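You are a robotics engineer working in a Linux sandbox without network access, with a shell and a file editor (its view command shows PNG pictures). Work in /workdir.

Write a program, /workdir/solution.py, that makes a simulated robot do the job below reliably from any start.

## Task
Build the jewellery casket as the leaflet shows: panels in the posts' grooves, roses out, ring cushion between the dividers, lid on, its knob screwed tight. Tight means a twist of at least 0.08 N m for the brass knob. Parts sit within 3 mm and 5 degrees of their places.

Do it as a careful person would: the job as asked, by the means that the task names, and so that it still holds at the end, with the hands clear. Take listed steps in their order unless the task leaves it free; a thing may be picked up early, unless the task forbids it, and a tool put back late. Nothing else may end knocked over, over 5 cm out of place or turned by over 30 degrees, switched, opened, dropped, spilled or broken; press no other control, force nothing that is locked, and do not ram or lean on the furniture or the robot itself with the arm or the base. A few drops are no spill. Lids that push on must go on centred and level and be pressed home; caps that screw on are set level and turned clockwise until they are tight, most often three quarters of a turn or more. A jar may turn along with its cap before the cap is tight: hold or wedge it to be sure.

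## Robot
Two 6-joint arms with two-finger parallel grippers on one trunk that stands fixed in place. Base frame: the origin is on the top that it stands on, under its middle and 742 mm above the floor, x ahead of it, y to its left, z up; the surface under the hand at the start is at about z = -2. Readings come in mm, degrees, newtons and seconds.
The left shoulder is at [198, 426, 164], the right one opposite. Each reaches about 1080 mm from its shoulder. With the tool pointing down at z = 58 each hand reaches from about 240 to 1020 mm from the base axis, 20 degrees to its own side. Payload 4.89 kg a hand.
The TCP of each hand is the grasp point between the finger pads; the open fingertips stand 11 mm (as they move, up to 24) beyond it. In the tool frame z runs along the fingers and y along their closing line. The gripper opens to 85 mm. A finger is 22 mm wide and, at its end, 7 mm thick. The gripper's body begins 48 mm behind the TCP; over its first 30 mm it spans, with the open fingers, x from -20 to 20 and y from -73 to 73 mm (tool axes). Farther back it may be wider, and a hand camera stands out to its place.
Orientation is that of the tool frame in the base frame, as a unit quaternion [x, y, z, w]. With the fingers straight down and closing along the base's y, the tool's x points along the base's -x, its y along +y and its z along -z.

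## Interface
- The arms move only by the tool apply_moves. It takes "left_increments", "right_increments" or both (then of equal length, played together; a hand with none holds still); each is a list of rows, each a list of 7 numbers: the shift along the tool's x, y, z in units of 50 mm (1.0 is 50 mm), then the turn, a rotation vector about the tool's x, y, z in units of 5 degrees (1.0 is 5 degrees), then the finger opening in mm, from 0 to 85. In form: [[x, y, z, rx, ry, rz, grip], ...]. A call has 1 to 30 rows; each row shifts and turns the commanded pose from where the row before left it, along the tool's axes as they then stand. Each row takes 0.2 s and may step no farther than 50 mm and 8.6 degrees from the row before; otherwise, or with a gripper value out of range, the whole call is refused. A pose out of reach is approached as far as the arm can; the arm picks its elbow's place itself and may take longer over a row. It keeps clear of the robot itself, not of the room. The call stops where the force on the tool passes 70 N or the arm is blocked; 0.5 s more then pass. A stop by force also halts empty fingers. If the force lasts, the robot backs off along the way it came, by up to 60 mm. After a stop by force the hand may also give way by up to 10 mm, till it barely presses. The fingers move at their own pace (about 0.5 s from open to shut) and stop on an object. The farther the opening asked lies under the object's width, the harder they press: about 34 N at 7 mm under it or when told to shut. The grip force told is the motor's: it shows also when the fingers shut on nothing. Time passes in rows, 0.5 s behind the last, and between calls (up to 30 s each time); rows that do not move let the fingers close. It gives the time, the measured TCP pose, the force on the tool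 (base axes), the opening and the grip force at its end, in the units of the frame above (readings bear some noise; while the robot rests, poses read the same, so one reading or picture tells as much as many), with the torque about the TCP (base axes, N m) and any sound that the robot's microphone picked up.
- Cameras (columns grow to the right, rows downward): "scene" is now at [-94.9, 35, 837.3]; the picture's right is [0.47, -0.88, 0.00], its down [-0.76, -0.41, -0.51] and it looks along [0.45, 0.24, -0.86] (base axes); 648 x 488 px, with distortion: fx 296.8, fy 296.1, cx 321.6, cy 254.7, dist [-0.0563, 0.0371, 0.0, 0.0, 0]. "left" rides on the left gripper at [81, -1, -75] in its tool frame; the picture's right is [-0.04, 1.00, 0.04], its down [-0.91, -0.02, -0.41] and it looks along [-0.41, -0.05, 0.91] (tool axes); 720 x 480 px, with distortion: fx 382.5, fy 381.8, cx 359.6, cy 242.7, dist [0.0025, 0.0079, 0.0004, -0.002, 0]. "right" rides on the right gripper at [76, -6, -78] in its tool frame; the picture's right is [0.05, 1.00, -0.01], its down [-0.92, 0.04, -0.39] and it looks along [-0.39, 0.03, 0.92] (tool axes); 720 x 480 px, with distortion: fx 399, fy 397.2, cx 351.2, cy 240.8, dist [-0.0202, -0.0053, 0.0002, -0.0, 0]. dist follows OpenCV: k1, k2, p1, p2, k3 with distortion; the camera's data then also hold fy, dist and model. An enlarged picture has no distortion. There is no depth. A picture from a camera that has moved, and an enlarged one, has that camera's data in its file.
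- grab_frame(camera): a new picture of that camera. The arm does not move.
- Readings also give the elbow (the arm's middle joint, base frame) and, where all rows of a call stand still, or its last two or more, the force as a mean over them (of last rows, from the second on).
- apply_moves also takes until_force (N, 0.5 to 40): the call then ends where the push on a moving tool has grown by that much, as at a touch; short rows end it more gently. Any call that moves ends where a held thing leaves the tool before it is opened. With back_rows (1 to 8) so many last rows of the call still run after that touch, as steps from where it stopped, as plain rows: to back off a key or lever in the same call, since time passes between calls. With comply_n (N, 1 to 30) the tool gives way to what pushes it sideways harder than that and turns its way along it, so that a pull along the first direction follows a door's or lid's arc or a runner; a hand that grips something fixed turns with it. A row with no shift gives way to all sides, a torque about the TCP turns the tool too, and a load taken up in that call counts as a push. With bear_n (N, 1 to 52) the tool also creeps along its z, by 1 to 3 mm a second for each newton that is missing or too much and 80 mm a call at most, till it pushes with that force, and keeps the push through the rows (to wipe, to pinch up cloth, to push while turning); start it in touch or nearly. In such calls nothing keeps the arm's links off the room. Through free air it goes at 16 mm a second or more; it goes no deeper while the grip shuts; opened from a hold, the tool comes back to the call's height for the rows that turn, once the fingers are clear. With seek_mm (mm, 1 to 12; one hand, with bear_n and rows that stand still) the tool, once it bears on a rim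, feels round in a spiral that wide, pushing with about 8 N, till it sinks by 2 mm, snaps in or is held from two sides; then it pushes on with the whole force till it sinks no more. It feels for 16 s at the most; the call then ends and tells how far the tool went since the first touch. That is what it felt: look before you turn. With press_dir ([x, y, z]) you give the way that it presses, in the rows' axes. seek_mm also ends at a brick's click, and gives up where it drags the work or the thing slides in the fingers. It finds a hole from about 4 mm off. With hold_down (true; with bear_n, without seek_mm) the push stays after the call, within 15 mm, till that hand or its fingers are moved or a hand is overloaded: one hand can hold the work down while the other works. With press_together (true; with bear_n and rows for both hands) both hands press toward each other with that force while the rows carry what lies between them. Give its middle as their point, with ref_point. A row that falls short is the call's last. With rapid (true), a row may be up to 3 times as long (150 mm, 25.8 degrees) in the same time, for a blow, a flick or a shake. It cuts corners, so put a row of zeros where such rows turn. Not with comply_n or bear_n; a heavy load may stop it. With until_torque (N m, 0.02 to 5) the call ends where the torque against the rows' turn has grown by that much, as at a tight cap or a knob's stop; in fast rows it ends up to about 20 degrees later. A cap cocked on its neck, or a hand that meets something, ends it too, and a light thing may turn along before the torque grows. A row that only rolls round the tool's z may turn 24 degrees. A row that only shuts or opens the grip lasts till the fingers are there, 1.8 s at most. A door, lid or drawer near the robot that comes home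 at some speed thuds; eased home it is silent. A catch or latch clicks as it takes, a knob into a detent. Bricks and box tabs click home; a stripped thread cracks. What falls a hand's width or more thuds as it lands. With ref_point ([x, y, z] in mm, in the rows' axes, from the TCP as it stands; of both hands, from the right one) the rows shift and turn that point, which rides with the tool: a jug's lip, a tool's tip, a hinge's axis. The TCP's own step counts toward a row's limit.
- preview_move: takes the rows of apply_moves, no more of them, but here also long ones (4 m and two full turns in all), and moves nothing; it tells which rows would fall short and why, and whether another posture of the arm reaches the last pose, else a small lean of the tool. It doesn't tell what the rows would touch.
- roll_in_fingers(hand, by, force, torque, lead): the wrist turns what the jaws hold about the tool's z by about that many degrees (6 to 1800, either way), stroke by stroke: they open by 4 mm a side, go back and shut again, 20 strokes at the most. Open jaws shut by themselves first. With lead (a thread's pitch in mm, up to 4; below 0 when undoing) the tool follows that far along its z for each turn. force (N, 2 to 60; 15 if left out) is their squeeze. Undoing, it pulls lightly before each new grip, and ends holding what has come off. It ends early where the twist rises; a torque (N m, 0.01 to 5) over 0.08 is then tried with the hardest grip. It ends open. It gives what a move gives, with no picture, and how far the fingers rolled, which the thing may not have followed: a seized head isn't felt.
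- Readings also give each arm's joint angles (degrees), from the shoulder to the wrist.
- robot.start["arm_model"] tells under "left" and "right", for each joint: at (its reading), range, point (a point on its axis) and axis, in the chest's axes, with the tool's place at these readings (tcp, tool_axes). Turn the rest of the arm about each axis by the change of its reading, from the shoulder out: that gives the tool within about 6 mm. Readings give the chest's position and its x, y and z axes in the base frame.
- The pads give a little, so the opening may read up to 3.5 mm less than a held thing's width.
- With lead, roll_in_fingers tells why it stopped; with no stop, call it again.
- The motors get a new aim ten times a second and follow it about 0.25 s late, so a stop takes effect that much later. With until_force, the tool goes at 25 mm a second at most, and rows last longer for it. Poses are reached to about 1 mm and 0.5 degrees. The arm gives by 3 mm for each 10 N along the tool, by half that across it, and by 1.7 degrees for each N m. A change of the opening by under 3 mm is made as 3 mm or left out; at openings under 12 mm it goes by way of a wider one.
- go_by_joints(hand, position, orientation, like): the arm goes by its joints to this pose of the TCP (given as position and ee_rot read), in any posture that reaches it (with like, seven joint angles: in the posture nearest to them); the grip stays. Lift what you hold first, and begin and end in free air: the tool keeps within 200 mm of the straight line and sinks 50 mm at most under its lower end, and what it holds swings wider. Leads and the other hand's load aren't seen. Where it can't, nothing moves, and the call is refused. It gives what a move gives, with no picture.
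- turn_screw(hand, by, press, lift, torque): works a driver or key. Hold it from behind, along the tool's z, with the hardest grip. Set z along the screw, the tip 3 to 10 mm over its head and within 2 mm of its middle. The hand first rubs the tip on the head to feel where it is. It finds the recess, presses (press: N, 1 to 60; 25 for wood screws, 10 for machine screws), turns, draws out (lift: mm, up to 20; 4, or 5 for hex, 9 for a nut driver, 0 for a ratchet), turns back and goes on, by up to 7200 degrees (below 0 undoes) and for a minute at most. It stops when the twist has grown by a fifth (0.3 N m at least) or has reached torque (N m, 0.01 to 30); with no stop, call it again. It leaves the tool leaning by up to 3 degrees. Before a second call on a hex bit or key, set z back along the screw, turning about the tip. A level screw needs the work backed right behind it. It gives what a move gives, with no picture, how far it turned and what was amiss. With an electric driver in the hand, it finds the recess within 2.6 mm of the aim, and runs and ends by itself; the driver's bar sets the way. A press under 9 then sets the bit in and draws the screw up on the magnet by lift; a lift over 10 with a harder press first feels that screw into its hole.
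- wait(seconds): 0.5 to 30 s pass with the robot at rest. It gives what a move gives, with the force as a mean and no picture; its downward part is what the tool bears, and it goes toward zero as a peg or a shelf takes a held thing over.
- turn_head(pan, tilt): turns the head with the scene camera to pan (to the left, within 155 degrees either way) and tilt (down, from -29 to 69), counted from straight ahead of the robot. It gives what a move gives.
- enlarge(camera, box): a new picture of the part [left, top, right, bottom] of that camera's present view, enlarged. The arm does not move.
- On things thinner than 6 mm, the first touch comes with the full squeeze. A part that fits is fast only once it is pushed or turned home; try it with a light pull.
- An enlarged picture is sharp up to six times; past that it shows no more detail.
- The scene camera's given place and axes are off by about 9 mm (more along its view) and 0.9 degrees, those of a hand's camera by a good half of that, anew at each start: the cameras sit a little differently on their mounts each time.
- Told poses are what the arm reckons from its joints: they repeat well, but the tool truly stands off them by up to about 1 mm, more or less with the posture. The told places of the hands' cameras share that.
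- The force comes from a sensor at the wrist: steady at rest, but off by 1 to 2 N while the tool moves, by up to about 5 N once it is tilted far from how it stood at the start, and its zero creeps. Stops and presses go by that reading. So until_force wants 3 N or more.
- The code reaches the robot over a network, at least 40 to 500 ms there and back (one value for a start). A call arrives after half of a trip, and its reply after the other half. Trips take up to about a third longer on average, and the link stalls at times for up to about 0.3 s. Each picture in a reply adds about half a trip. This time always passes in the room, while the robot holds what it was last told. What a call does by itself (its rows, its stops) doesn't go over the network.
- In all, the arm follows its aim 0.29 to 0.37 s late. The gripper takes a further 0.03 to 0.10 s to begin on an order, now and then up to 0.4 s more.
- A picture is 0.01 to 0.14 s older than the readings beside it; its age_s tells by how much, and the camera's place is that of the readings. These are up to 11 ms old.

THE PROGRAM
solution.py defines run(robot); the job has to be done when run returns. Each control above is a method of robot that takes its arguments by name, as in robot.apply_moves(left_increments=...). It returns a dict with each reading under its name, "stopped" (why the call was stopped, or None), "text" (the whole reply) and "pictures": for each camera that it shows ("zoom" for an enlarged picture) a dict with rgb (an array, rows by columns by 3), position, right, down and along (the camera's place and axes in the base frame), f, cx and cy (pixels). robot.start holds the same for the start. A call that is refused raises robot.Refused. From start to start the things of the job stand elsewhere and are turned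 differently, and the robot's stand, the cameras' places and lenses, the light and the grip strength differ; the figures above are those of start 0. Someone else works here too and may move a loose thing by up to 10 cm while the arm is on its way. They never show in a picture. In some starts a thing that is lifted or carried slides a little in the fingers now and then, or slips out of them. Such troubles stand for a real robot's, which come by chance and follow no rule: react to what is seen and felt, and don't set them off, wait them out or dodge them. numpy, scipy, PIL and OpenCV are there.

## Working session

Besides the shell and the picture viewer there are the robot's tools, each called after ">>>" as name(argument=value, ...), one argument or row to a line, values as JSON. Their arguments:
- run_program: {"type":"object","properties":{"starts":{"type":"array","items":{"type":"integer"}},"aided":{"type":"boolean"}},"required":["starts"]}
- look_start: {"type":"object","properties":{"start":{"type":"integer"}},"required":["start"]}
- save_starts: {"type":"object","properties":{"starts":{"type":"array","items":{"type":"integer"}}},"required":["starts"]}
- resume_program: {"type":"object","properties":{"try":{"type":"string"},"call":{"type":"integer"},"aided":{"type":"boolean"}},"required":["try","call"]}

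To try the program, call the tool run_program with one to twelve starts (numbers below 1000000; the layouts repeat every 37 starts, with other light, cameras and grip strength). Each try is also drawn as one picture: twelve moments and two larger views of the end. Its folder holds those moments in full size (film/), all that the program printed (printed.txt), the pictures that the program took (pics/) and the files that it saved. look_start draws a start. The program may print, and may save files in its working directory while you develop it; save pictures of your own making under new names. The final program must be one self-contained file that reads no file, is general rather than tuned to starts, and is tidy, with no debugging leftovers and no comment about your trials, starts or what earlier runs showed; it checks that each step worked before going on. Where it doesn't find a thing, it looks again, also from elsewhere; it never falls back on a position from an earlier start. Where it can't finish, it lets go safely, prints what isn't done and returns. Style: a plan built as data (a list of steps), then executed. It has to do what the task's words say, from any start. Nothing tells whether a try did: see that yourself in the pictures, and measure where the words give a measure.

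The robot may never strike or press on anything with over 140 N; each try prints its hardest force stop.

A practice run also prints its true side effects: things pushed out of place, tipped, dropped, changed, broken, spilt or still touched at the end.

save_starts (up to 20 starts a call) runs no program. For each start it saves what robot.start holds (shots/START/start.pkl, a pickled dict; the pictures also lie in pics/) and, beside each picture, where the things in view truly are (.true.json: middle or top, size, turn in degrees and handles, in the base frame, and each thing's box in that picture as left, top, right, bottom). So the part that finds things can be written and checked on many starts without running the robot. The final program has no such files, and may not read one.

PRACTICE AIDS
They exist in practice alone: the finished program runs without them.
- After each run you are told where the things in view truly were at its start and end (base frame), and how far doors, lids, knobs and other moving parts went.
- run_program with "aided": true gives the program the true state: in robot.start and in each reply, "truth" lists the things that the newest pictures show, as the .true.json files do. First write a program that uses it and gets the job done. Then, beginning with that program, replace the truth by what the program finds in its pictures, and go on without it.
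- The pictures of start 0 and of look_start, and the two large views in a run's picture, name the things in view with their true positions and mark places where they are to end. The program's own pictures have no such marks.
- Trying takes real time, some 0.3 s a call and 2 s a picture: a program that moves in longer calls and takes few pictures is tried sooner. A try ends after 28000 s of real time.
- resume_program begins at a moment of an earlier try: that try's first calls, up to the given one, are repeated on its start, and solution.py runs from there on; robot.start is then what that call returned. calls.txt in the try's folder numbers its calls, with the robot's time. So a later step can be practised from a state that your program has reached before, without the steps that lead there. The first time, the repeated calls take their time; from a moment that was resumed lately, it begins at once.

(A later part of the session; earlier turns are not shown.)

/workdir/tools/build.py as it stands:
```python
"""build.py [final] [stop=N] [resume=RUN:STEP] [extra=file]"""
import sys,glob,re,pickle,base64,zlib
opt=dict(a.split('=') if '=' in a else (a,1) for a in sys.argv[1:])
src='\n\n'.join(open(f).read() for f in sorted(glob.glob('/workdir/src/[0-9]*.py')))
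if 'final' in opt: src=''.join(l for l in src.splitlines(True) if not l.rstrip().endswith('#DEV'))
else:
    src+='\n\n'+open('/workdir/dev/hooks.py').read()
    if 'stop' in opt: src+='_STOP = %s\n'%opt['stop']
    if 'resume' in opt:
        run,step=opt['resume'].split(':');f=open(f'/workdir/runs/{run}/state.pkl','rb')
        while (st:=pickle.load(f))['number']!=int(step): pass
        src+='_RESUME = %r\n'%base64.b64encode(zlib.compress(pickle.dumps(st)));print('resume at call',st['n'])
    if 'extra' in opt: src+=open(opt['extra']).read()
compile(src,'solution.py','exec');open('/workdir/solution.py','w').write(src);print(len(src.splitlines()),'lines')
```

View /workdir/view/a.png

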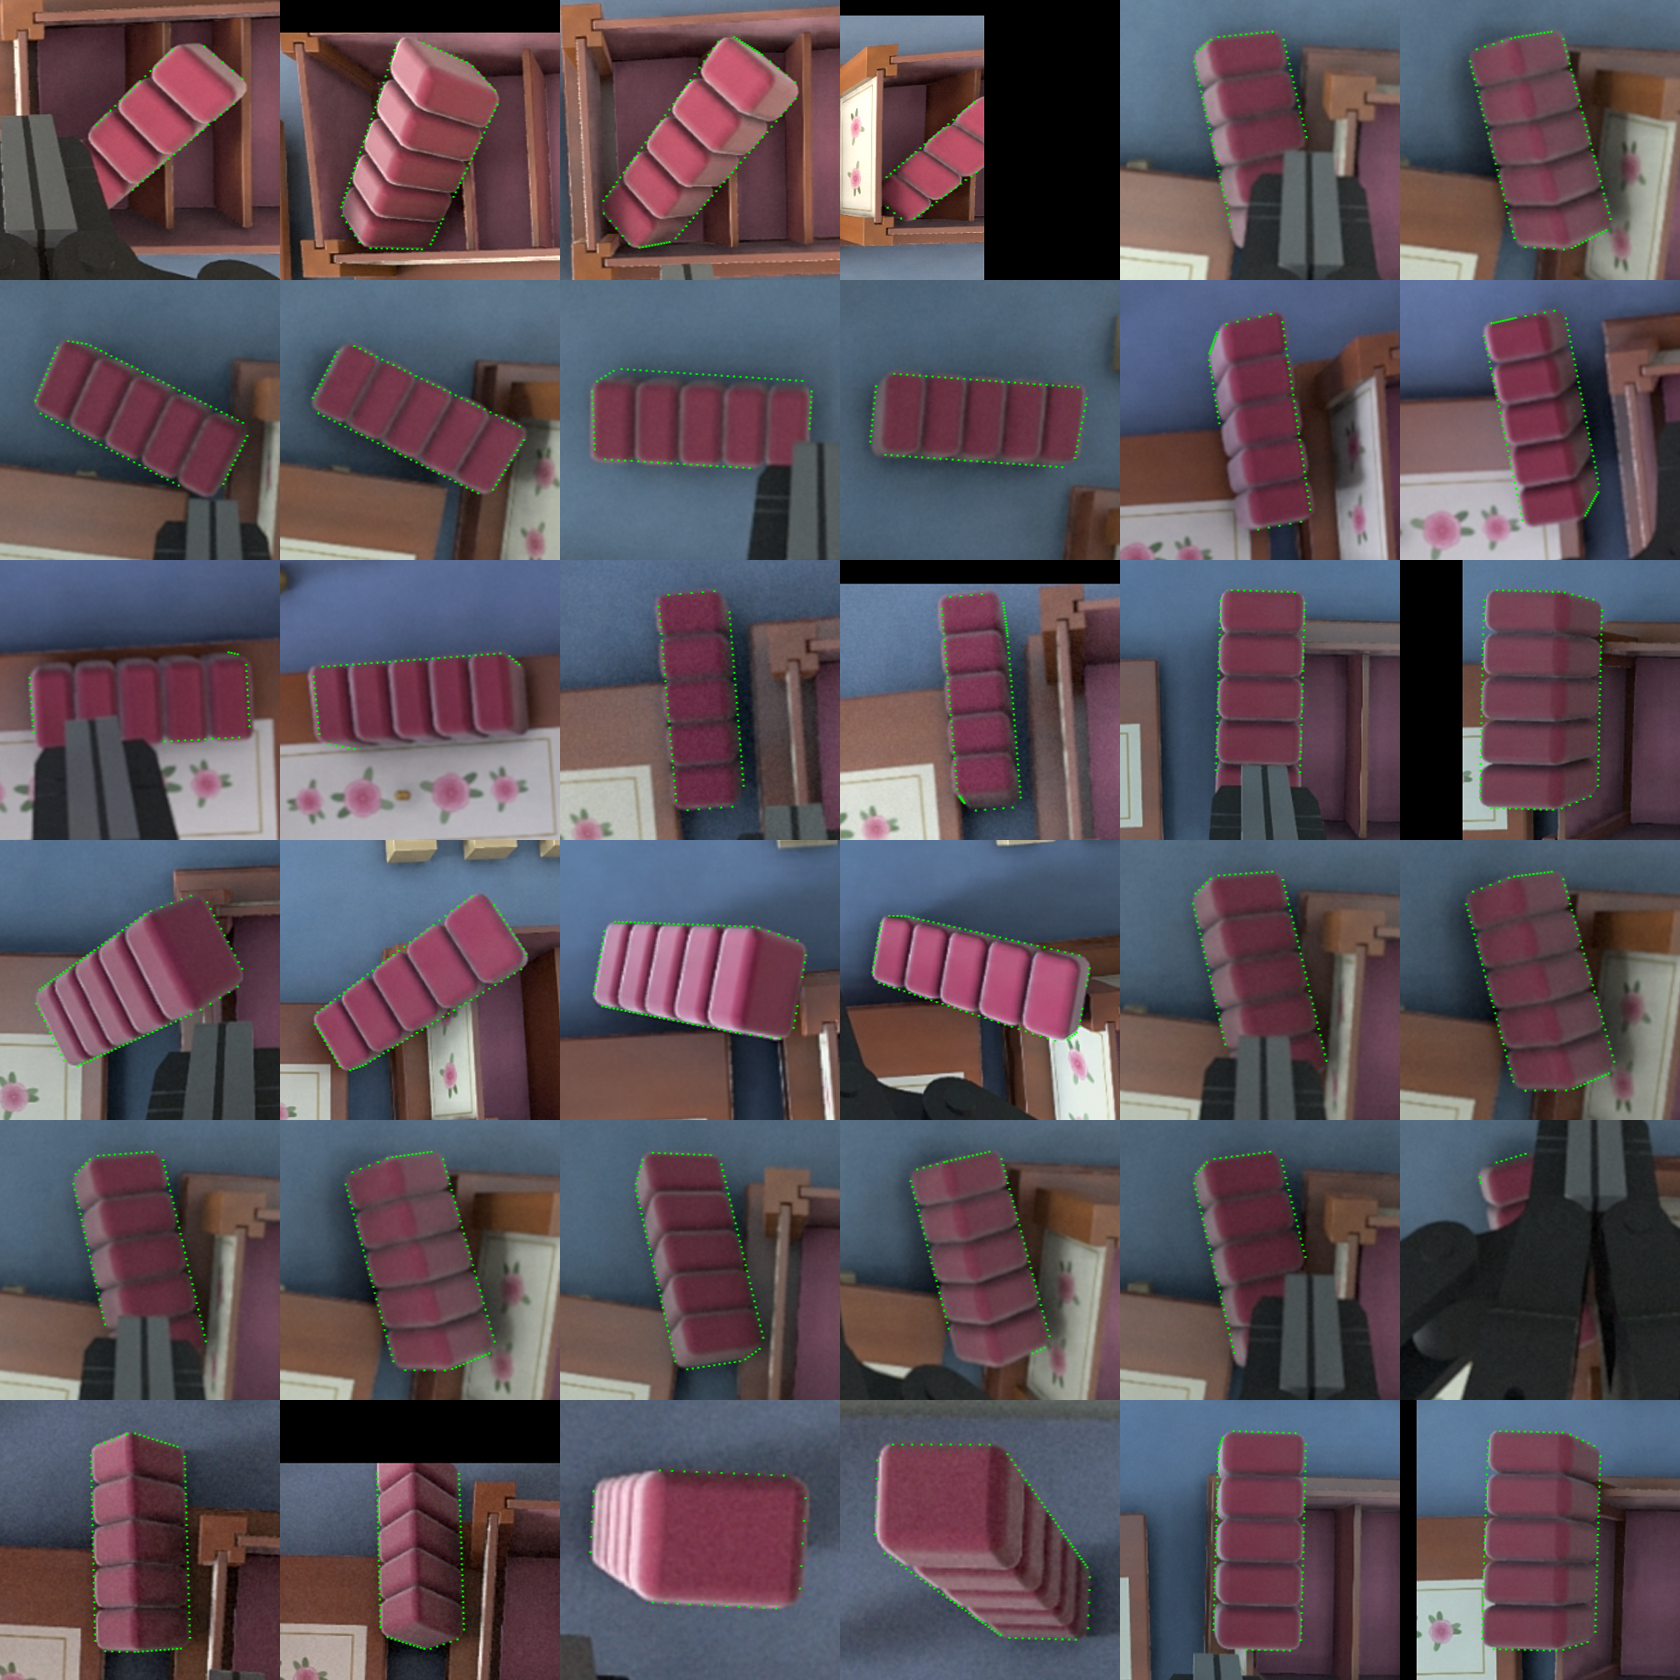

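```bash
cd /workdir && cp -r src src_v12 && python tools/build.py extra=dev/x_slip.py && tail -30 solution.py | head -40
```

```text
2484 lines
def run(robot):
    if 'left_position' not in robot.start: robot.start.update(robot.wait(seconds=0.5))
    if 'right' not in robot.start.get('pictures', {}) or 'arm_model' not in robot.start:
        for c in ('left', 'right', 'scene'): robot.start.setdefault('pictures', {}).update(robot.grab_frame(camera=c)['pictures'])
        robot.start.setdefault('arm_model', {'left': {'point': [[60, 420, 0]]}, 'right': {'point': [[60, -420, 0]]}})
    try: _run(robot)
    except _Stop: pass
_STOP = 70
_insert, _rescue = Builder.insert, Builder.rescue
def _slipping(b, move):
    kind, arm = move.part.kind, b.arm
    if 'rng' not in _D:
        rng = _D['rng'] = np.random.default_rng(int(b.bench.board[0, 3] * 1000))
        _D['todo'] = {'post': rng.integers(4), **{str(k): rng.integers(2) * (k in BOARDS) for k in rng.choice(BOARDS + ('cushion', 'knob'), 2, False)}}
        log('TEST drops', _D['todo'])
    _D['todo'][kind] = _D['todo'].get(kind, -5) - 1
    if _D['todo'][kind] != -1: return _insert(b, move)
    goal = raised(move.goal @ inverse(b.hold), JOINTS[kind].above)
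    path, far = b.way_to(goal), length((goal - arm.pose)[:2, 3]) * _D['rng'].uniform(.15, .85)
    arm.fly(path[:1 + next(i for i, p in enumerate(path) if length((goal - p)[:2, 3]) < far)])
    arm.grip(b.grasp.width + 5)
    raise Trouble('TEST dropped the ' + kind)
def _drawing(b, part):
    if _FORCE_DRAW and 'drew' not in _D and 'rng' in _D and _D['rng'].random() < .4:
        _D['drew'] = 1; checkpoint(b, 'forced draw')
        if b.push(part): return True
    return _rescue(b, part)
Builder.insert, Builder.rescue = _slipping, _drawing
_FORCE_DRAW = True
_STOP = 90
```

>>> run_program(
  starts=[233,234,237,241,249,254,255,247],
)

```text
start 233: the program ran to its end; ended at 2159 s after 1470 calls; force stops 0; side effects: none; picture: runs/040_start233/film.png
truly, at the start (base frame, mm): corner post middle [415.0, 449.0, 34.0], turned -122.0 degrees; corner post middle [371.0, 407.0, 30.0], turned -36.0 degrees; corner post middle [313.0, 346.0, 35.0], turned -137.0 degrees; long rose panel middle [597.0, 389.0, 29.0], turned 43.0 degrees; long rose panel middle [626.0, 358.0, 29.0], turned 43.0 degrees; short rose panel middle [470.0, 514.0, 29.0], turned 2.0 degrees; short rose panel middle [568.0, 420.0, 29.0], turned 8.0 degrees; divider middle [539.0, 451.0, 21.0], turned -137.0 degrees; divider middle [510.0, 483.0, 21.0], turned 43.0 degrees; ring cushion middle [225.0, 204.0, 20.0], turned -14.0 degrees; casket lid middle [290.0, 96.0, 25.0], turned 37.0 degrees; brass knob middle [152.0, 171.0, 18.0], turned 146.0 degrees; casket leaflet middle [607.0, 108.0, 130.0], turned -136.0 degrees; blue work board middle [397.0, 291.0, 8.0], turned -137.0 degrees; casket plinth middle [422.0, 264.0, 17.0], turned -137.0 degrees; yellow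 shorts middle [130.0, -141.0, 30.0], its own corners (two of the hem, then the upper outer ends) [[86.0, -170.0, -1.0], [170.0, -253.0, -1.0], [259.0, -189.0, 1.0], [177.0, -62.0, 0.0]], the middle of its top edge [196.0, -187.0, -1.0], 18% lying open
truly, at the end (base frame, mm): corner post middle [444.0, 350.0, 40.0], turned -137.0 degrees; corner post middle [335.0, 249.0, 40.0], turned -47.0 degrees; corner post middle [400.0, 178.0, 40.0], turned 43.0 degrees; short rose panel middle [367.0, 214.0, 45.0], turned -48.0 degrees; casket lid middle [422.0, 263.0, 73.0], turned 41.0 degrees; brass knob middle [422.0, 263.0, 87.0], turned 18.0 degrees; casket plinth middle [422.0, 263.0, 17.0], turned -137.0 degrees; blue work board middle [397.0, 291.0, 8.0], turned -137.0 degrees; casket leaflet middle [607.0, 108.0, 130.0], turned -136.0 degrees
stand the posts in the plinth: TEST dropped the post
slide the long panels into the grooves, roses out: TEST dropped the long panel
slide the short panels into the grooves, roses out: TEST dropped the short panel
stand up what lies: the hand finds no free way
The casket is built.

start 234: the program ran to its end; ended at 3346 s after 1637 calls; force stops 0; side effects: none; picture: runs/040_start234/film.png
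truly, at the start (base frame, mm): corner post middle [408.0, 397.0, 27.0], turned 175.0 degrees; corner post middle [345.0, 337.0, 28.0], turned -135.0 degrees; corner post middle [335.0, 293.0, 27.0], turned -143.0 degrees; corner post middle [277.0, 269.0, 28.0], turned -135.0 degrees; long rose panel middle [612.0, 351.0, 21.0], turned 54.0 degrees; long rose panel middle [636.0, 320.0, 21.0], turned 46.0 degrees; short rose panel middle [557.0, 389.0, 21.0], turned 9.0 degrees; short rose panel middle [493.0, 468.0, 21.0], turned -136.0 degrees; divider middle [533.0, 417.0, 14.0], turned 10.0 degrees; divider middle [464.0, 501.0, 14.0], turned -122.0 degrees; ring cushion middle [188.0, 175.0, 12.0], turned -175.0 degrees; casket lid middle [300.0, 65.0, 18.0], turned 42.0 degrees; brass knob middle [170.0, 103.0, 10.0], turned -114.0 degrees; casket leaflet middle [617.0, 88.0, 123.0], turned -135.0 degrees; casket plinth middle [423.0, 224.0, 10.0], turned -135.0 degrees; blue work board middle [397.0, 251.0, 0.0], turned -135.0 degrees
truly, at the end (base frame, mm): corner post middle [336.0, 206.0, 33.0], turned -45.0 degrees; corner post middle [406.0, 136.0, 33.0], turned 45.0 degrees; short rose panel middle [371.0, 171.0, 38.0], turned -46.0 degrees; casket lid middle [423.0, 224.0, 66.0], turned 43.0 degrees; brass knob middle [423.0, 224.0, 81.0], turned -168.0 degrees; casket plinth middle [424.0, 223.0, 10.0], turned -135.0 degrees; blue work board middle [397.0, 251.0, 0.0], turned -135.0 degrees; casket leaflet middle [617.0, 88.0, 123.0], turned -135.0 degrees
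stand the posts in the plinth: the arm stopped: stopped in row 9 (left hand): the held thing left the tool; the commanded pose is now the measured one
slide the short panels into the grooves, roses out: TEST dropped the short panel
lay the ring cushion between the dividers: TEST dropped the cushion
The casket is built.

start 237: the program ran to its end; ended at 1857 s after 1398 calls; force stops 0; side effects: none; picture: runs/040_start237/film.png
truly, at the start (base frame, mm): corner post middle [405.0, 394.0, 37.0], turned 131.0 degrees; corner post middle [356.0, 383.0, 36.0], turned 145.0 degrees; corner post middle [305.0, 314.0, 36.0], turned -144.0 degrees; corner post middle [298.0, 252.0, 36.0], turned -89.0 degrees; long rose panel middle [611.0, 389.0, 30.0], turned 42.0 degrees; long rose panel middle [660.0, 336.0, 30.0], turned 42.0 degrees; short rose panel middle [508.0, 502.0, 30.0], turned -138.0 degrees; short rose panel middle [571.0, 443.0, 30.0], turned -108.0 degrees; divider middle [599.0, 402.0, 23.0], turned -138.0 degrees; divider middle [523.0, 467.0, 23.0], turned 30.0 degrees; ring cushion middle [218.0, 206.0, 21.0], turned 146.0 degrees; casket lid middle [292.0, 66.0, 27.0], turned 43.0 degrees; brass knob middle [154.0, 133.0, 19.0], turned 145.0 degrees; blue work board middle [418.0, 267.0, 8.0], turned -138.0 degrees; casket plinth middle [444.0, 238.0, 18.0], turned -138.0 degrees; casket leaflet middle [606.0, 74.0, 130.0], turned -137.0 degrees
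truly, at the end (base frame, mm): corner post middle [537.0, 253.0, 42.0], turned 131.0 degrees; corner post middle [422.0, 148.0, 42.0], turned 42.0 degrees; corner post middle [353.0, 223.0, 42.0], turned -48.0 degrees; corner post middle [468.0, 329.0, 42.0], turned -137.0 degrees; short rose panel middle [503.0, 291.0, 48.0], turned 132.0 degrees; short rose panel middle [387.0, 186.0, 48.0], turned -47.0 degrees; casket lid middle [445.0, 238.0, 77.0], turned 42.0 degrees; brass knob middle [428.0, 165.0, 92.0], turned -160.0 degrees; casket plinth middle [445.0, 238.0, 18.0], turned -138.0 degrees; blue work board middle [418.0, 267.0, 8.0], turned -138.0 degrees; casket leaflet middle [606.0, 74.0, 130.0], turned -137.0 degrees
stand the posts in the plinth: TEST dropped the post
slide the long panels into the grooves, roses out: TEST dropped the long panel
start the knob on its stud: TEST dropped the knob
start the knob on its stud: no knob stands ready
start the knob on its stud: no knob stands ready
start the knob on its stud: no knob stands ready
start the knob on its stud: no knob stands ready
start the knob on its stud: no knob stands ready
start the knob on its stud: no knob stands ready
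start the knob on its stud: no knob stands ready
Not done: start the knob on its stud; screw the knob tight

start 241: the program ran to its end; ended at 1969 s after 1193 calls; force stops 0; side effects: none; picture: runs/040_start241/film.png
truly, at the start (base frame, mm): corner post middle [451.0, 455.0, 37.0], turned 120.0 degrees; corner post middle [368.0, 360.0, 38.0], turned -46.0 degrees; corner post middle [331.0, 328.0, 38.0], turned 42.0 degrees; corner post middle [248.0, 264.0, 37.0], turned 123.0 degrees; long rose panel middle [611.0, 357.0, 31.0], turned 41.0 degrees; long rose panel middle [671.0, 324.0, 31.0], turned 43.0 degrees; short rose panel middle [554.0, 457.0, 31.0], turned 53.0 degrees; short rose panel middle [568.0, 398.0, 31.0], turned 23.0 degrees; divider middle [501.0, 473.0, 24.0], turned -118.0 degrees; divider middle [563.0, 430.0, 24.0], turned -138.0 degrees; ring cushion middle [211.0, 205.0, 22.0], turned 40.0 degrees; casket lid middle [297.0, 77.0, 27.0], turned 45.0 degrees; brass knob middle [180.0, 145.0, 20.0], turned 113.0 degrees; casket leaflet middle [630.0, 95.0, 132.0], turned -136.0 degrees; casket plinth middle [440.0, 242.0, 19.0], turned -138.0 degrees; blue work board middle [415.0, 270.0, 9.0], turned -138.0 degrees
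truly, at the end (base frame, mm): corner post middle [417.0, 154.0, 42.0], turned 43.0 degrees; corner post middle [352.0, 228.0, 42.0], turned -47.0 degrees; short rose panel middle [384.0, 192.0, 48.0], turned -49.0 degrees; casket lid middle [440.0, 241.0, 76.0], turned 41.0 degrees; brass knob middle [440.0, 241.0, 91.0], turned 31.0 degrees; casket plinth middle [441.0, 241.0, 19.0], turned -138.0 degrees; blue work board middle [415.0, 270.0, 9.0], turned -138.0 degrees; casket leaflet middle [630.0, 95.0, 132.0], turned -136.0 degrees
stand the posts in the plinth: TEST dropped the post
slide the long panels into the grooves, roses out: TEST dropped the long panel
lay the ring cushion between the dividers: TEST dropped the cushion
The casket is built.

start 249: the program ran to its end; ended at 2642 s after 3091 calls; force stops 0; side effects: none; picture: runs/040_start249/film.png
truly, at the start (base frame, mm): corner post middle [379.0, 418.0, 32.0], turned 140.0 degrees; corner post middle [344.0, 383.0, 32.0], turned 45.0 degrees; corner post middle [309.0, 348.0, 32.0], turned 133.0 degrees; corner post middle [233.0, 309.0, 31.0], turned -83.0 degrees; long rose panel middle [597.0, 405.0, 25.0], turned 45.0 degrees; long rose panel middle [623.0, 392.0, 25.0], turned 38.0 degrees; short rose panel middle [453.0, 522.0, 25.0], turned -167.0 degrees; short rose panel middle [575.0, 416.0, 25.0], turned 38.0 degrees; divider middle [541.0, 448.0, 18.0], turned -141.0 degrees; divider middle [504.0, 497.0, 18.0], turned 45.0 degrees; ring cushion middle [180.0, 223.0, 16.0], turned -148.0 degrees; casket lid middle [278.0, 115.0, 22.0], turned 44.0 degrees; brass knob middle [140.0, 150.0, 14.0], turned -26.0 degrees; casket leaflet middle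 [617.0, 122.0, 126.0], turned -133.0 degrees; casket plinth middle [424.0, 269.0, 13.0], turned -135.0 degrees; blue work board middle [397.0, 295.0, 4.0], turned -135.0 degrees
truly, at the end (base frame, mm): corner post middle [407.0, 180.0, 37.0], turned 45.0 degrees; corner post middle [337.0, 250.0, 37.0], turned -44.0 degrees; short rose panel middle [372.0, 215.0, 42.0], turned -46.0 degrees; casket lid middle [425.0, 269.0, 71.0], turned 44.0 degrees; brass knob middle [425.0, 269.0, 86.0], turned 150.0 degrees; casket plinth middle [425.0, 269.0, 13.0], turned -135.0 degrees; blue work board middle [397.0, 295.0, 4.0], turned -135.0 degrees; casket leaflet middle [617.0, 122.0, 126.0], turned -133.0 degrees
stand the posts in the plinth: TEST dropped the post
slide the long panels into the grooves, roses out: TEST dropped the long panel
start the knob on its stud: TEST dropped the knob
start the knob on its stud: no knob stands ready
start the knob on its stud: no knob stands ready
The casket is built.

start 254: the program ran to its end; ended at 2366 s after 1692 calls; force stops 0; side effects: none; picture: runs/040_start254/film.png
truly, at the start (base frame, mm): corner post middle [340.0, 442.0, 33.0], turned 48.0 degrees; corner post middle [306.0, 404.0, 33.0], turned 147.0 degrees; corner post middle [272.0, 367.0, 33.0], turned -123.0 degrees; corner post middle [197.0, 288.0, 32.0], turned -163.0 degrees; long rose panel middle [564.0, 438.0, 26.0], turned 48.0 degrees; long rose panel middle [598.0, 408.0, 26.0], turned 48.0 degrees; short rose panel middle [498.0, 498.0, 26.0], turned -101.0 degrees; short rose panel middle [544.0, 456.0, 26.0], turned 41.0 degrees; divider middle [411.0, 569.0, 19.0], turned 46.0 degrees; divider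 middle [463.0, 512.0, 19.0], turned 80.0 degrees; ring cushion middle [190.0, 214.0, 17.0], turned -142.0 degrees; casket lid middle [282.0, 90.0, 23.0], turned -138.0 degrees; brass knob middle [133.0, 141.0, 15.0], turned 0.0 degrees; casket leaflet middle [566.0, 130.0, 126.0], turned -134.0 degrees; casket plinth middle [393.0, 291.0, 14.0], turned -132.0 degrees; blue work board middle [365.0, 317.0, 4.0], turned -132.0 degrees
truly, at the end (base frame, mm): corner post middle [379.0, 199.0, 38.0], turned 48.0 degrees; corner post middle [408.0, 383.0, 38.0], turned -132.0 degrees; corner post middle [483.0, 315.0, 38.0], turned 138.0 degrees; corner post middle [303.0, 267.0, 38.0], turned -42.0 degrees; long rose panel middle [355.0, 325.0, 44.0], turned -132.0 degrees; long rose panel middle [431.0, 257.0, 44.0], turned 48.0 degrees; short rose panel middle [446.0, 349.0, 44.0], turned -42.0 degrees; short rose panel middle [342.0, 233.0, 44.0], turned -42.0 degrees; divider middle [407.0, 307.0, 36.0], turned -42.0 degrees; divider middle [379.0, 275.0, 36.0], turned 138.0 degrees; ring cushion middle [266.0, 232.0, 17.0], turned 60.0 degrees; casket lid middle [282.0, 90.0, 23.0], turned -138.0 degrees; brass knob middle [133.0, 141.0, 15.0], turned 0.0 degrees; casket plinth middle [393.0, 291.0, 14.0], turned -132.0 degrees; blue work board middle [364.0, 317.0, 4.0], turned -132.0 degrees; casket leaflet middle [566.0, 130.0, 126.0], turned -134.0 degrees
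stand the posts in the plinth: TEST dropped the post
slide the short panels into the grooves, roses out: TEST dropped the short panel
stand up what lies: the fingers did not close on the short panel
lay the ring cushion between the dividers: TEST dropped the cushion
lay the ring cushion between the dividers: there is no room to grip the cushion
lay the ring cushion between the dividers: there is no room to grip the cushion
lay the ring cushion between the dividers: there is no room to grip the cushion
lay the ring cushion between the dividers: there is no room to grip the cushion
lay the ring cushion between the dividers: there is no room to grip the cushion
lay the ring cushion between the dividers: there is no room to grip the cushion
lay the ring cushion between the dividers: there is no room to grip the cushion
Not done: lay the ring cushion between the dividers; put the lid on; start the knob on its stud; screw the knob tight

start 255: the program ran to its end; ended at 2280 s after 1243 calls; force stops 0; side effects: none; picture: runs/040_start255/film.png
truly, at the start (base frame, mm): corner post middle [457.0, 540.0, 31.0], turned -67.0 degrees; corner post middle [380.0, 441.0, 32.0], turned 46.0 degrees; corner post middle [345.0, 404.0, 32.0], turned -134.0 degrees; corner post middle [310.0, 368.0, 32.0], turned 50.0 degrees; long rose panel middle [640.0, 466.0, 25.0], turned 46.0 degrees; long rose panel middle [655.0, 443.0, 25.0], turned 39.0 degrees; short rose panel middle [576.0, 528.0, 25.0], turned 46.0 degrees; short rose panel middle [608.0, 497.0, 25.0], turned 75.0 degrees; divider middle [511.0, 590.0, 17.0], turned 46.0 degrees; divider middle [540.0, 553.0, 17.0], turned 81.0 degrees; ring cushion middle [252.0, 260.0, 15.0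], turned 68.0 degrees; casket lid middle [326.0, 150.0, 21.0], turned 47.0 degrees; brass knob middle [197.0, 179.0, 14.0], turned 42.0 degrees; casket leaflet middle [620.0, 152.0, 125.0], turned -134.0 degrees; blue work board middle [436.0, 351.0, 3.0], turned -134.0 degrees; casket plinth middle [464.0, 324.0, 13.0], turned -134.0 degrees
truly, at the end (base frame, mm): corner post middle [374.0, 304.0, 37.0], turned -43.0 degrees; corner post middle [447.0, 233.0, 37.0], turned 45.0 degrees; short rose panel middle [411.0, 269.0, 43.0], turned -44.0 degrees; casket lid middle [465.0, 324.0, 72.0], turned 44.0 degrees; brass knob middle [465.0, 324.0, 87.0], turned -109.0 degrees; casket plinth middle [465.0, 324.0, 13.0], turned -134.0 degrees; blue work board middle [436.0, 351.0, 3.0], turned -134.0 degrees; casket leaflet middle [620.0, 152.0, 125.0], turned -134.0 degrees
stand the posts in the plinth: the arm stopped: stopped in row 10 (left hand): the held thing left the tool; the commanded pose is now the measured one
slide the long panels into the grooves, roses out: TEST dropped the long panel
start the knob on its stud: the fingers did not close on the knob
start the knob on its stud: TEST dropped the knob
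The casket is built.

start 247: the program ran to its end; ended at 2862 s after 2225 calls; force stops 0; side effects: none; picture: runs/040_start247/film.png
truly, at the start (base frame, mm): corner post middle [463.0, 416.0, 28.0], turned 21.0 degrees; corner post middle [371.0, 372.0, 29.0], turned -138.0 degrees; corner post middle [334.0, 339.0, 29.0], turned 129.0 degrees; corner post middle [290.0, 276.0, 28.0], turned 159.0 degrees; long rose panel middle [627.0, 378.0, 22.0], turned 42.0 degrees; long rose panel middle [656.0, 345.0, 22.0], turned -138.0 degrees; short rose panel middle [568.0, 443.0, 22.0], turned 41.0 degrees; short rose panel middle [524.0, 490.0, 22.0], turned 52.0 degrees; divider middle [553.0, 468.0, 15.0], turned 42.0 degrees; divider middle [598.0, 410.0, 15.0], turned 9.0 degrees; ring cushion middle [221.0, 222.0, 13.0], turned 39.0 degrees; casket lid middle [304.0, 91.0, 19.0], turned -60.0 degrees; brass knob middle [176.0, 144.0, 11.0], turned -154.0 degrees; casket leaflet middle [621.0, 103.0, 123.0], turned -139.0 degrees; casket plinth middle [445.0, 252.0, 10.0], turned -138.0 degrees; blue work board middle [419.0, 280.0, 1.0], turned -138.0 degrees
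truly, at the end (base frame, mm): corner post middle [356.0, 238.0, 34.0], turned -48.0 degrees; corner post middle [469.0, 341.0, 34.0], turned -138.0 degrees; corner post middle [423.0, 165.0, 34.0], turned 41.0 degrees; corner post middle [536.0, 268.0, 34.0], turned 134.0 degrees; long rose panel middle [479.0, 215.0, 39.0], turned 42.0 degrees; long rose panel middle [412.0, 289.0, 39.0], turned -138.0 degrees; short rose panel middle [502.0, 304.0, 39.0], turned 132.0 degrees; short rose panel middle [390.0, 201.0, 39.0], turned -48.0 degrees; divider middle [594.0, 294.0, 15.0], turned 162.0 degrees; divider middle [434.0, 241.0, 32.0], turned -48.0 degrees; ring cushion middle [238.0, 207.0, 13.0], turned 157.0 degrees; casket lid middle [304.0, 91.0, 19.0], turned -60.0 degrees; brass knob middle [176.0, 144.0, 11.0], turned -154.0 degrees; casket plinth middle [446.0, 253.0, 10.0], turned -138.0 degrees; blue work board middle [419.0, 281.0, 1.0], turned -138.0 degrees; casket leaflet middle [621.0, 103.0, 123.0], turned -139.0 degrees
stand the posts in the plinth: TEST dropped the post
slide the long panels into the grooves, roses out: the arm stopped: stopped in row 5 (left hand): the held thing left the tool; the commanded pose is now the measured one
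stand the dividers in the lining: the arm stopped: stopped in row 5 (left hand): the held thing left the tool; the commanded pose is now the measured one
lay the ring cushion between the dividers: TEST dropped the cushion
stand the dividers in the lining: no divider stands ready
stand up what lies: the fingers did not close on the divider
stand up what lies: the fingers did not close on the divider
stand the dividers in the lining: no divider stands ready
stand up what lies: the fingers did not close on the divider
stand the dividers in the lining: no divider stands ready
stand up what lies: the fingers met something on their way to the divider
stand up what lies: the fingers met something on their way to the divider
stand up what lies: the fingers met something on their way to the divider
stand up what lies: the fingers met something on their way to the divider
stand the dividers in the lining: the divider does not find its seat
stand up what lies: the fingers met something on their way to the divider
Not done: stand up what lies; stand the dividers in the lining; lay the ring cushion between the dividers; put the lid on; start the knob on its stud; screw the knob tight
```

```bash
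cd /workdir && cp solution_033_final.py.txt solution.py && md5sum solution.py && for s in 237 254 247; do echo == $s; grep "TROUBLE\|PUSH\|pushed\|ASIDE\|HAND OVER\|fallen\|reseat.* 0\.[0-6]" runs/040_start$s/log.txt | cut -c1-200 | head -60; done
```

```text
82027cbb061d66d52a9eea6bfc6aa876  solution.py
== 237
[288 365] TROUBLE TEST dropped the post 
[338 409] reseat post 0.63
[338 409] reseat post 0.69
[470 602] TROUBLE TEST dropped the long panel 
[520 645] fallen [('long panel', 0.93, [559, 354, 24], 133)]
[522 645] PUSH long panel (554.8 336.1 7.3 yaw 166.2 tilt 47.2) [-7.38 -6.75  0.  ] (589.9 381.7 59.7 yaw -137.5 tilt 180.0)
[527 685] pushed [-7.8  -7.12 -0.4 ] [-0.1 -0.1  0.1]
[574 726] fallen [('long panel', 0.77, [558, 347, 15], 85)]
[585 764] HAND OVER long panel (551.2 323.1 13.3 yaw 164.0 tilt 85.4) [-45.    14.77  24.45  90.     0.     0.  ] [ -0.    -0.    45.12   0.   180.     0.  ] (408.2 334.9 5.6 yaw 42.5 tilt 0.0)
[680 890] reseat post 0.64
[680 890] reseat post 0.68
[1064 1422] TROUBLE TEST dropped the knob 
[1114 1465] fallen [('knob', 0.43, [190, -82, 9], 88)]
[1114 1465] TROUBLE no knob stands ready 
[1161 1527] fallen [('knob', 0.35, [192, -80, 12], 86)]
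[1161 1527] TROUBLE no knob stands ready 
[1208 1589] fallen [('knob', 0.41, [191, -77, 15], 85)]
[1208 1589] TROUBLE no knob stands ready 
[1255 1650] fallen [('knob', 0.46, [189, -81, 10], 84)]
[1255 1650] TROUBLE no knob stands ready 
[1302 1713] fallen [('knob', 0.39, [169, -39, 89], 73)]
[1302 1713] TROUBLE no knob stands ready 
[1349 1772] fallen [('knob', 0.42, [428, 166, 92], 4)]
[1349 1772] TROUBLE no knob stands ready 
[1396 1830] fallen [('knob', 0.4, [190, -75, 17], 95)]
[1396 1830] TROUBLE no knob stands ready 
== 254
[420 452] TROUBLE TEST dropped the post 
[470 504] fallen [('post', 0.72, [279, 239, 11], 90)]
[476 504] ASIDE post (264.6 266.2 10.6 yaw 27.9 tilt 89.7) pitch 60 cost 11.9 (377.7 489.4 1.2 yaw -42.2 tilt 0.0)
[718 928] TROUBLE TEST dropped the short panel 
[768 982] fallen [('short panel', 0.9, [489, 421, 11], 89)]
[768 982] fallen [('short panel', 0.71, [555, 444, 15], 63)]
[770 982] PUSH short panel (505.5 404.0 11.3 yaw -135.6 tilt 90.6) [6.72 7.4  0.  ] (455.6 385.1 31.6 yaw 137.8 tilt 180.0)
[775 1024] pushed [6.46 7.38 0.63] [ 0.8 -0.5  0.1]
[822 1073] fallen [('short panel', 0.86, [489, 421, 11], 90)]
[836 1115] HAND OVER short panel (505.6 404.0 11.3 yaw -135.6 tilt 90.4) [  12.     17.8    24.3     0.    127.28 -127.28] [-29.34   0.    44.55   0.   165.     0.  ] (233.2 255.8 1.2 yaw 107.8 tilt 0
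[919 1257] ASIDE short panel (538.8 459.3 4.0 yaw -131.9 tilt 64.2) pitch 0 cost 9.0 (378.1 467.0 7.0 yaw -84.1 tilt 64.2)
[931 1288] TROUBLE the fingers did not close on the short panel 
[987 1354] HAND OVER short panel (539.2 458.4 15.2 yaw -131.7 tilt 89.3) [-12.   -14.86  24.3  -90.    -0.    -0.  ] [ 29.34   0.    44.55 178.46  -0.   -23.49] (144.5 187.8 1.2 yaw -42.2 tilt 0.0)
[1066 1490] reseat post 0.69
[1066 1490] reseat post 0.69
[1303 1895] TROUBLE TEST dropped the cushion 
[1353 1951] fallen [('cushion', 0.73, [294, 223, 30], 157)]
[1355 1951] PUSH cushion (294.8 217.6 16.7 yaw 63.2 tilt 23.2) [-102.25   52.62    0.  ] (346.7 195.9 70.4 yaw 152.8 tilt 180.0)
[1361 2002] pushed [-102.56   54.17   -0.23] [ 0.8 -0.1  0.2]
[1408 2051] TROUBLE there is no room to grip the cushion 
[1455 2103] reseat post 0.65
[1455 2103] TROUBLE there is no room to grip the cushion 
[1502 2154] reseat post 0.67
[1502 2154] TROUBLE there is no room to grip the cushion 
[1549 2205] TROUBLE there is no room to grip the cushion 
[1596 2256] reseat post 0.69
[1596 2256] TROUBLE there is no room to grip the cushion 
[1643 2307] reseat post 0.65
[1643 2307] TROUBLE there is no room to grip the cushion 
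[1690 2359] TROUBLE there is no room to grip the cushion 
== 247
[288 355] TROUBLE TEST dropped the post 
[338 401] fallen [('post', 0.67, [392, 337, 11], 73)]
[343 401] ASIDE post (414.4 318.3 2.8 yaw -45.0 tilt 73.3) pitch 60 cost 9.7 (267.1 256.1 -2.6 yaw -18.1 tilt 0.0)
[532 680] TROUBLE the arm stopped: stopped in row 5 (left hand): the held thing left the tool; the commanded pose is now the measured one 
[758 988] TROUBLE the arm stopped: stopped in row 5 (left hand): the held thing left the tool; the commanded pose is now the measured one 
[935 1221] TROUBLE TEST dropped the cushion 
[985 1268] fallen [('cushion', 0.73, [411, 228, 55], 150)]
[988 1268] ASIDE cushion (407.6 234.2 43.2 yaw 25.2 tilt 29.7) pitch 0 cost 1.5 (241.3 215.4 24.1 yaw 157.1 tilt 29.7)
[1053 1381] reseat long panel 0.65
[1053 1381] reseat divider 0.55
[1053 1381] TROUBLE no divider stands ready 
[1100 1424] fallen [('divider', 0.74, [495, 230, 85], 156)]
[1102 1424] PUSH divider (501.2 231.8 70.1 yaw 46.2 tilt 24.3) [ 36.74 -40.93   0.  ] (481.1 245.1 116.0 yaw -48.1 tilt 180.0)
[1107 1465] pushed [ 37.11 -40.67   0.48] [-1.2 -0.1 -0.5]
[1154 1509] fallen [('divider', 0.7, [497, 231, 82], 13)]
[1158 1509] ASIDE divider (497.4 227.3 66.6 yaw 40.6 tilt 12.7) pitch 0 cost 1.8 (588.3 302.5 -2.5 yaw -18.1 tilt 0.0)
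[1170 1552] TROUBLE the fingers did not close on the divider 
[1219 1595] fallen [('divider', 0.89, [449, 257, 46], 110)]
[1244 1629] HAND OVER divider (437.9 246.3 40.2 yaw -48.1 tilt 70.2) [ -12.    -17.15   16.22   -0.   -127.28 -127.28] [ 29.33   0.    38.55 178.46  -0.   -23.49] (414.4 361.4 -2.5 yaw -138.1 tilt 0.0
[1256 1654] TROUBLE the fingers did not close on the divider 
[1305 1696] fallen [('divider', 0.78, [438, 246, 37], 160)]
[1308 1696] ASIDE divider (434.1 241.9 21.8 yaw 131.9 tilt 20.0) pitch 0 cost 3.7 (588.3 302.5 -2.5 yaw 161.9 tilt 0.0)
[1372 1802] reseat divider 0.39
[1422 1879] TROUBLE no divider stands ready 
[1469 1918] fallen [('divider', 0.66, [448, 258, 40], 126)]
[1471 1918] PUSH divider (438.6 249.1 30.5 yaw 131.9 tilt 54.2) [-7.23 34.25  0.  ] (452.9 237.0 68.2 yaw 101.9 tilt 165.0)
[1476 1959] pushed [-6.62 33.24  1.17] [-0.6 -0.7  0.3]
[1523 1999] fallen [('divider', 0.79, [448, 251, 42], 105)]
[1540 2028] HAND OVER divider (459.3 262.0 37.7 yaw -47.8 tilt 75.0) [  12.     17.15   16.22    0.    127.28 -127.28] [-29.33   0.    38.55   0.   165.     0.  ] (467.3 422.3 -2.5 yaw 71.9 tilt 0.0)
[1552 2054] TROUBLE the fingers did not close on the divider 
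[1601 2096] TROUBLE no divider stands ready 
[1650 2148] PUSH divider (456.6 261.7 34.6 yaw -47.7 tilt 58.1) [18.6 16.7  0. ] (425.0 233.1 74.5 yaw 41.9 tilt 180.0)
[1655 2171] pushed [18.96 16.93 -0.53] [ 0.1 -0.3 -0.2]
[1702 2213] fallen [('divider', 0.67, [455, 262, 31], 158)]
[1711 2213] ASIDE divider (460.1 265.5 16.4 yaw -47.4 tilt 22.0) pitch 0 cost 5.3 (595.0 295.1 -2.5 yaw -18.1 tilt 0.0)
[1722 2260] TROUBLE the fingers met something on their way to the divider 
[1776 2302] ASIDE divider (459.7 265.8 16.8 yaw -47.8 tilt 21.6) pitch 0 cost 5.5 (595.0 295.1 -2.5 yaw 161.9 tilt 0.0)
[1787 2326] TROUBLE the fingers met something on their way to the divider 
[1848 2372] ASIDE divider (460.8 266.8 17.1 yaw -47.8 tilt 24.4) pitch 0 cost 6.6 (554.9 339.7 -2.5 yaw -18.1 tilt 0.0)
[1859 2397] TROUBLE the fingers met something on their way to the divider 
[1918 2439] ASIDE divider (459.9 265.7 16.7 yaw -47.8 tilt 21.0) pitch 0 cost 5.8 (595.0 295.1 -2.5 yaw -18.1 tilt 0.0)
[1929 2463] TROUBLE the fingers met something on their way to the divider 
[1988 2505] ASIDE divider (459.8 265.7 16.6 yaw -47.7 tilt 21.2) pitch 0 cost 6.3 (595.0 295.1 -2.5 yaw 161.9 tilt 0.0)
[2053 2593] reseat divider 0.57
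[2150 2744] TROUBLE the divider does not find its seat 
[2207 2807] fallen [('divider', 0.71, [402, 294, 36], 27)]
[2210 2807] ASIDE divider (397.0 299.5 21.5 yaw -137.8 tilt 27.2) pitch 0 cost 11.0 (469.5 409.0 2.9 yaw -35.9 tilt 27.2)
[2221 2855] TROUBLE the fingers met something on their way to the divider 
```

```bash
cd /workdir && for s in 233 234 241 249 255; do echo == $s; grep "TROUBLE\|PUSH\|pushed" runs/040_start$s/log.txt | cut -c1-200 | head -20; done; sed -n 40,80p dev/common.py; cat dev/fall.py | head -30
```

```text
== 233
[261 333] TROUBLE TEST dropped the post 
[569 758] TROUBLE TEST dropped the long panel 
[750 995] TROUBLE TEST dropped the short panel 
[802 1039] PUSH short panel (492.2 335.4 21.2 yaw -142.7 tilt 88.3) [21.28 33.87  0.  ] (474.3 266.2 58.9 yaw 147.9 tilt 180.0)
[807 1082] pushed [21.62 34.31 -0.15] [ 0.5  0.7 -0.1]
[1020 1378] TROUBLE the hand finds no free way 
== 234
[229 405] TROUBLE the arm stopped: stopped in row 9 (left hand): the held thing left the tool; the commanded pose is now the measured one 
[281 475] PUSH post (266.2 239.4 6.7 yaw 35.2 tilt 90.3) [-30.36 -17.42   0.  ] (303.8 227.3 26.7 yaw -150.1 tilt 180.0)
[286 522] pushed [-29.99 -17.26  -0.59] [ 0.8 -0.3  0.7]
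[685 1307] TROUBLE TEST dropped the short panel 
[911 1724] TROUBLE TEST dropped the cushion 
[963 1794] PUSH cushion (342.8 179.1 28.9 yaw 41.4 tilt 63.2) [-17.3   10.04   0.  ] (350.2 160.8 80.2 yaw -120.1 tilt 180.0)
[968 1841] pushed [-16.78   9.75   0.43] [ 1.3 -1.8  0.6]
[1017 1907] PUSH cushion (342.7 179.1 29.1 yaw 41.4 tilt 63.7) [-17.3   10.04   0.  ] (350.0 160.8 80.2 yaw -120.1 tilt 180.0)
[1022 1954] pushed [-18.01  10.01  -0.03] [ 1.8 -1.1  0.1]
[1071 2020] PUSH cushion (342.8 179.1 28.8 yaw 41.1 tilt 63.5) [-17.3   10.04   0.  ] (369.1 156.9 75.8 yaw -120.1 tilt 165.0)
[1076 2067] pushed [-17.43   9.93   0.31] [ 2.1 -2.8  0.7]
[1125 2133] PUSH cushion (339.4 183.4 29.6 yaw 42.6 tilt 68.3) [-12.97   7.53   0.  ] (346.5 171.7 77.9 yaw -120.1 tilt 165.0)
[1130 2180] pushed [-12.45   7.5    0.48] [ 2.1 -2.5  0.1]
[1179 2246] PUSH cushion (339.4 183.5 30.0 yaw 42.7 tilt 68.3) [-12.97   7.53   0.  ] (346.5 171.9 78.2 yaw -120.1 tilt 165.0)
[1184 2293] pushed [-12.08   7.74   0.45] [ 1.5 -2.8  0.3]
[1233 2358] PUSH cushion (339.3 183.4 29.6 yaw 42.9 tilt 68.1) [-14.11  14.18   0.  ] (373.6 130.8 68.1 yaw 134.9 tilt 180.0)
[1238 2404] pushed [-13.45  14.04  -0.71] [ 0.9 -3.   0.2]
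== 241
[189 250] TROUBLE TEST dropped the post 
[469 656] TROUBLE TEST dropped the long panel 
[893 1350] TROUBLE TEST dropped the cushion 
== 249
[240 300] TROUBLE TEST dropped the post 
[292 346] PUSH post (303.5 308.8 2.8 yaw -101.9 tilt 18.9) [ 17.69 -30.2    0.  ] (292.5 340.7 83.5 yaw -59.6 tilt 180.0)
[297 391] pushed [ 3.93 -6.09  1.23] [ 0.2  0.3 -0.1]
[590 812] TROUBLE TEST dropped the long panel 
[1091 1520] TROUBLE TEST dropped the knob 
[1141 1565] TROUBLE no knob stands ready 
[1188 1627] TROUBLE no knob stands ready 
== 255
[136 213] TROUBLE the arm stopped: stopped in row 10 (left hand): the held thing left the tool; the commanded pose is now the measured one 
[486 802] TROUBLE TEST dropped the long panel 
[897 1544] TROUBLE the fingers did not close on the knob 
[1048 1792] TROUBLE TEST dropped the knob 
    def case(s,f):
        lens=S.Lens(f['mount'],f['corr'])
        return (S.Part(f['kind'],S.shape_of(f['kind'],f['scale']),f['pose']),[S.View(s.picture(*i),lens,o) for i,o in f['views']],[S.Box(b[:16].reshape(4,4).astype(float),b[16:].astype(float)) for b in f['others']])
S.log=print;S.P=lambda T:'(%.1f %.1f %.1f yaw %.1f tilt %.1f)' % (*T[:3, 3], S.heading(T[:3, 0]), S.angle_between(T[:3, 2], S.Z))
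def states(R): return loadall(R.dir+'/state.pkl')
def bench_of(st):
    B=S.Bench(st['board'],st['scale']);B.plinth.pose=st['plinth'];B.loose=[B.part(k,p) for k,p in st['loose']]
    for seat,p in zip(B.seats,st['seats']): seat.part=None if p is None else B.part(seat.kind,p)
    return B
def survey_of(name,which=-1):
    """bench and views of a survey"""
    R=Run(name);sts=states(R);sv=[s for s in sts if s.get('views')]
    if sv: st=sv[which];ids=st['views']
    else:
        ends=[int(l[1:].split()[0]) for l in open(R.dir+'/log.txt') if '] survey [' in l];n=ends[which]
        st=next(s for s in sts if s['n']>=n);ids=[((k,'left'),0.) for k in sorted(R.files) if k<=n][-15:]
    lens=S.Lens(*st['arm'][:2])
    return R,bench_of(st),[S.View(R.picture(*i),lens,o) for i,o in ids]
from common import *
CASES=[('015_start17',-1),('015_start23',-1),('015_start24',-1),('015_start25',-1),('015_start27',-1),('015_start7',-1),('013_start11',-1),('013_start20',-1),('013_start28',-1),('017_start17',1),('017_start21',2),('017_start29',-1),('017_start31',4),('019_start194',2),('019_start194',3),('019_start194',-1),('019_start196',5),('019_start196',6),('019_start196',2),('024_start196',1)]
def load(i):
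    R,B,views=survey_of(*CASES[i]);L=S.log;S.log=lambda *a:None
    for p in list(B.loose):
        f=S.fit_edges(p,S.nearest(views,p.middle),B.boxes(p),S.ANY_WAY,(2.5,1.2,.6))
        if f.score<.55: B.loose.remove(p)
    S.log=L;return B,views
def fake_arm(side='left'):
    a=S.Arm.__new__(S.Arm);a.skew=0;a.handedness=1 if side=='left' else -1;a.shoulder=np.array([60.,420*a.handedness,164.]);a.can_reach=lambda p:True;return a
def updated(i):
    import os
    R,B,views=survey_of(*CASES[i]);f='/tmp/upd%d.pkl'%i;L=S.log;S.log=lambda *a:None
    if not os.path.exists(f):
        B.update(views);pickle.dump([(p.kind,p.pose) for p in B.loose],open(f,'wb'))
    B.loose=[B.part(k,p) for k,p in pickle.load(open(f,'rb'))];S.log=L;return B,views
```

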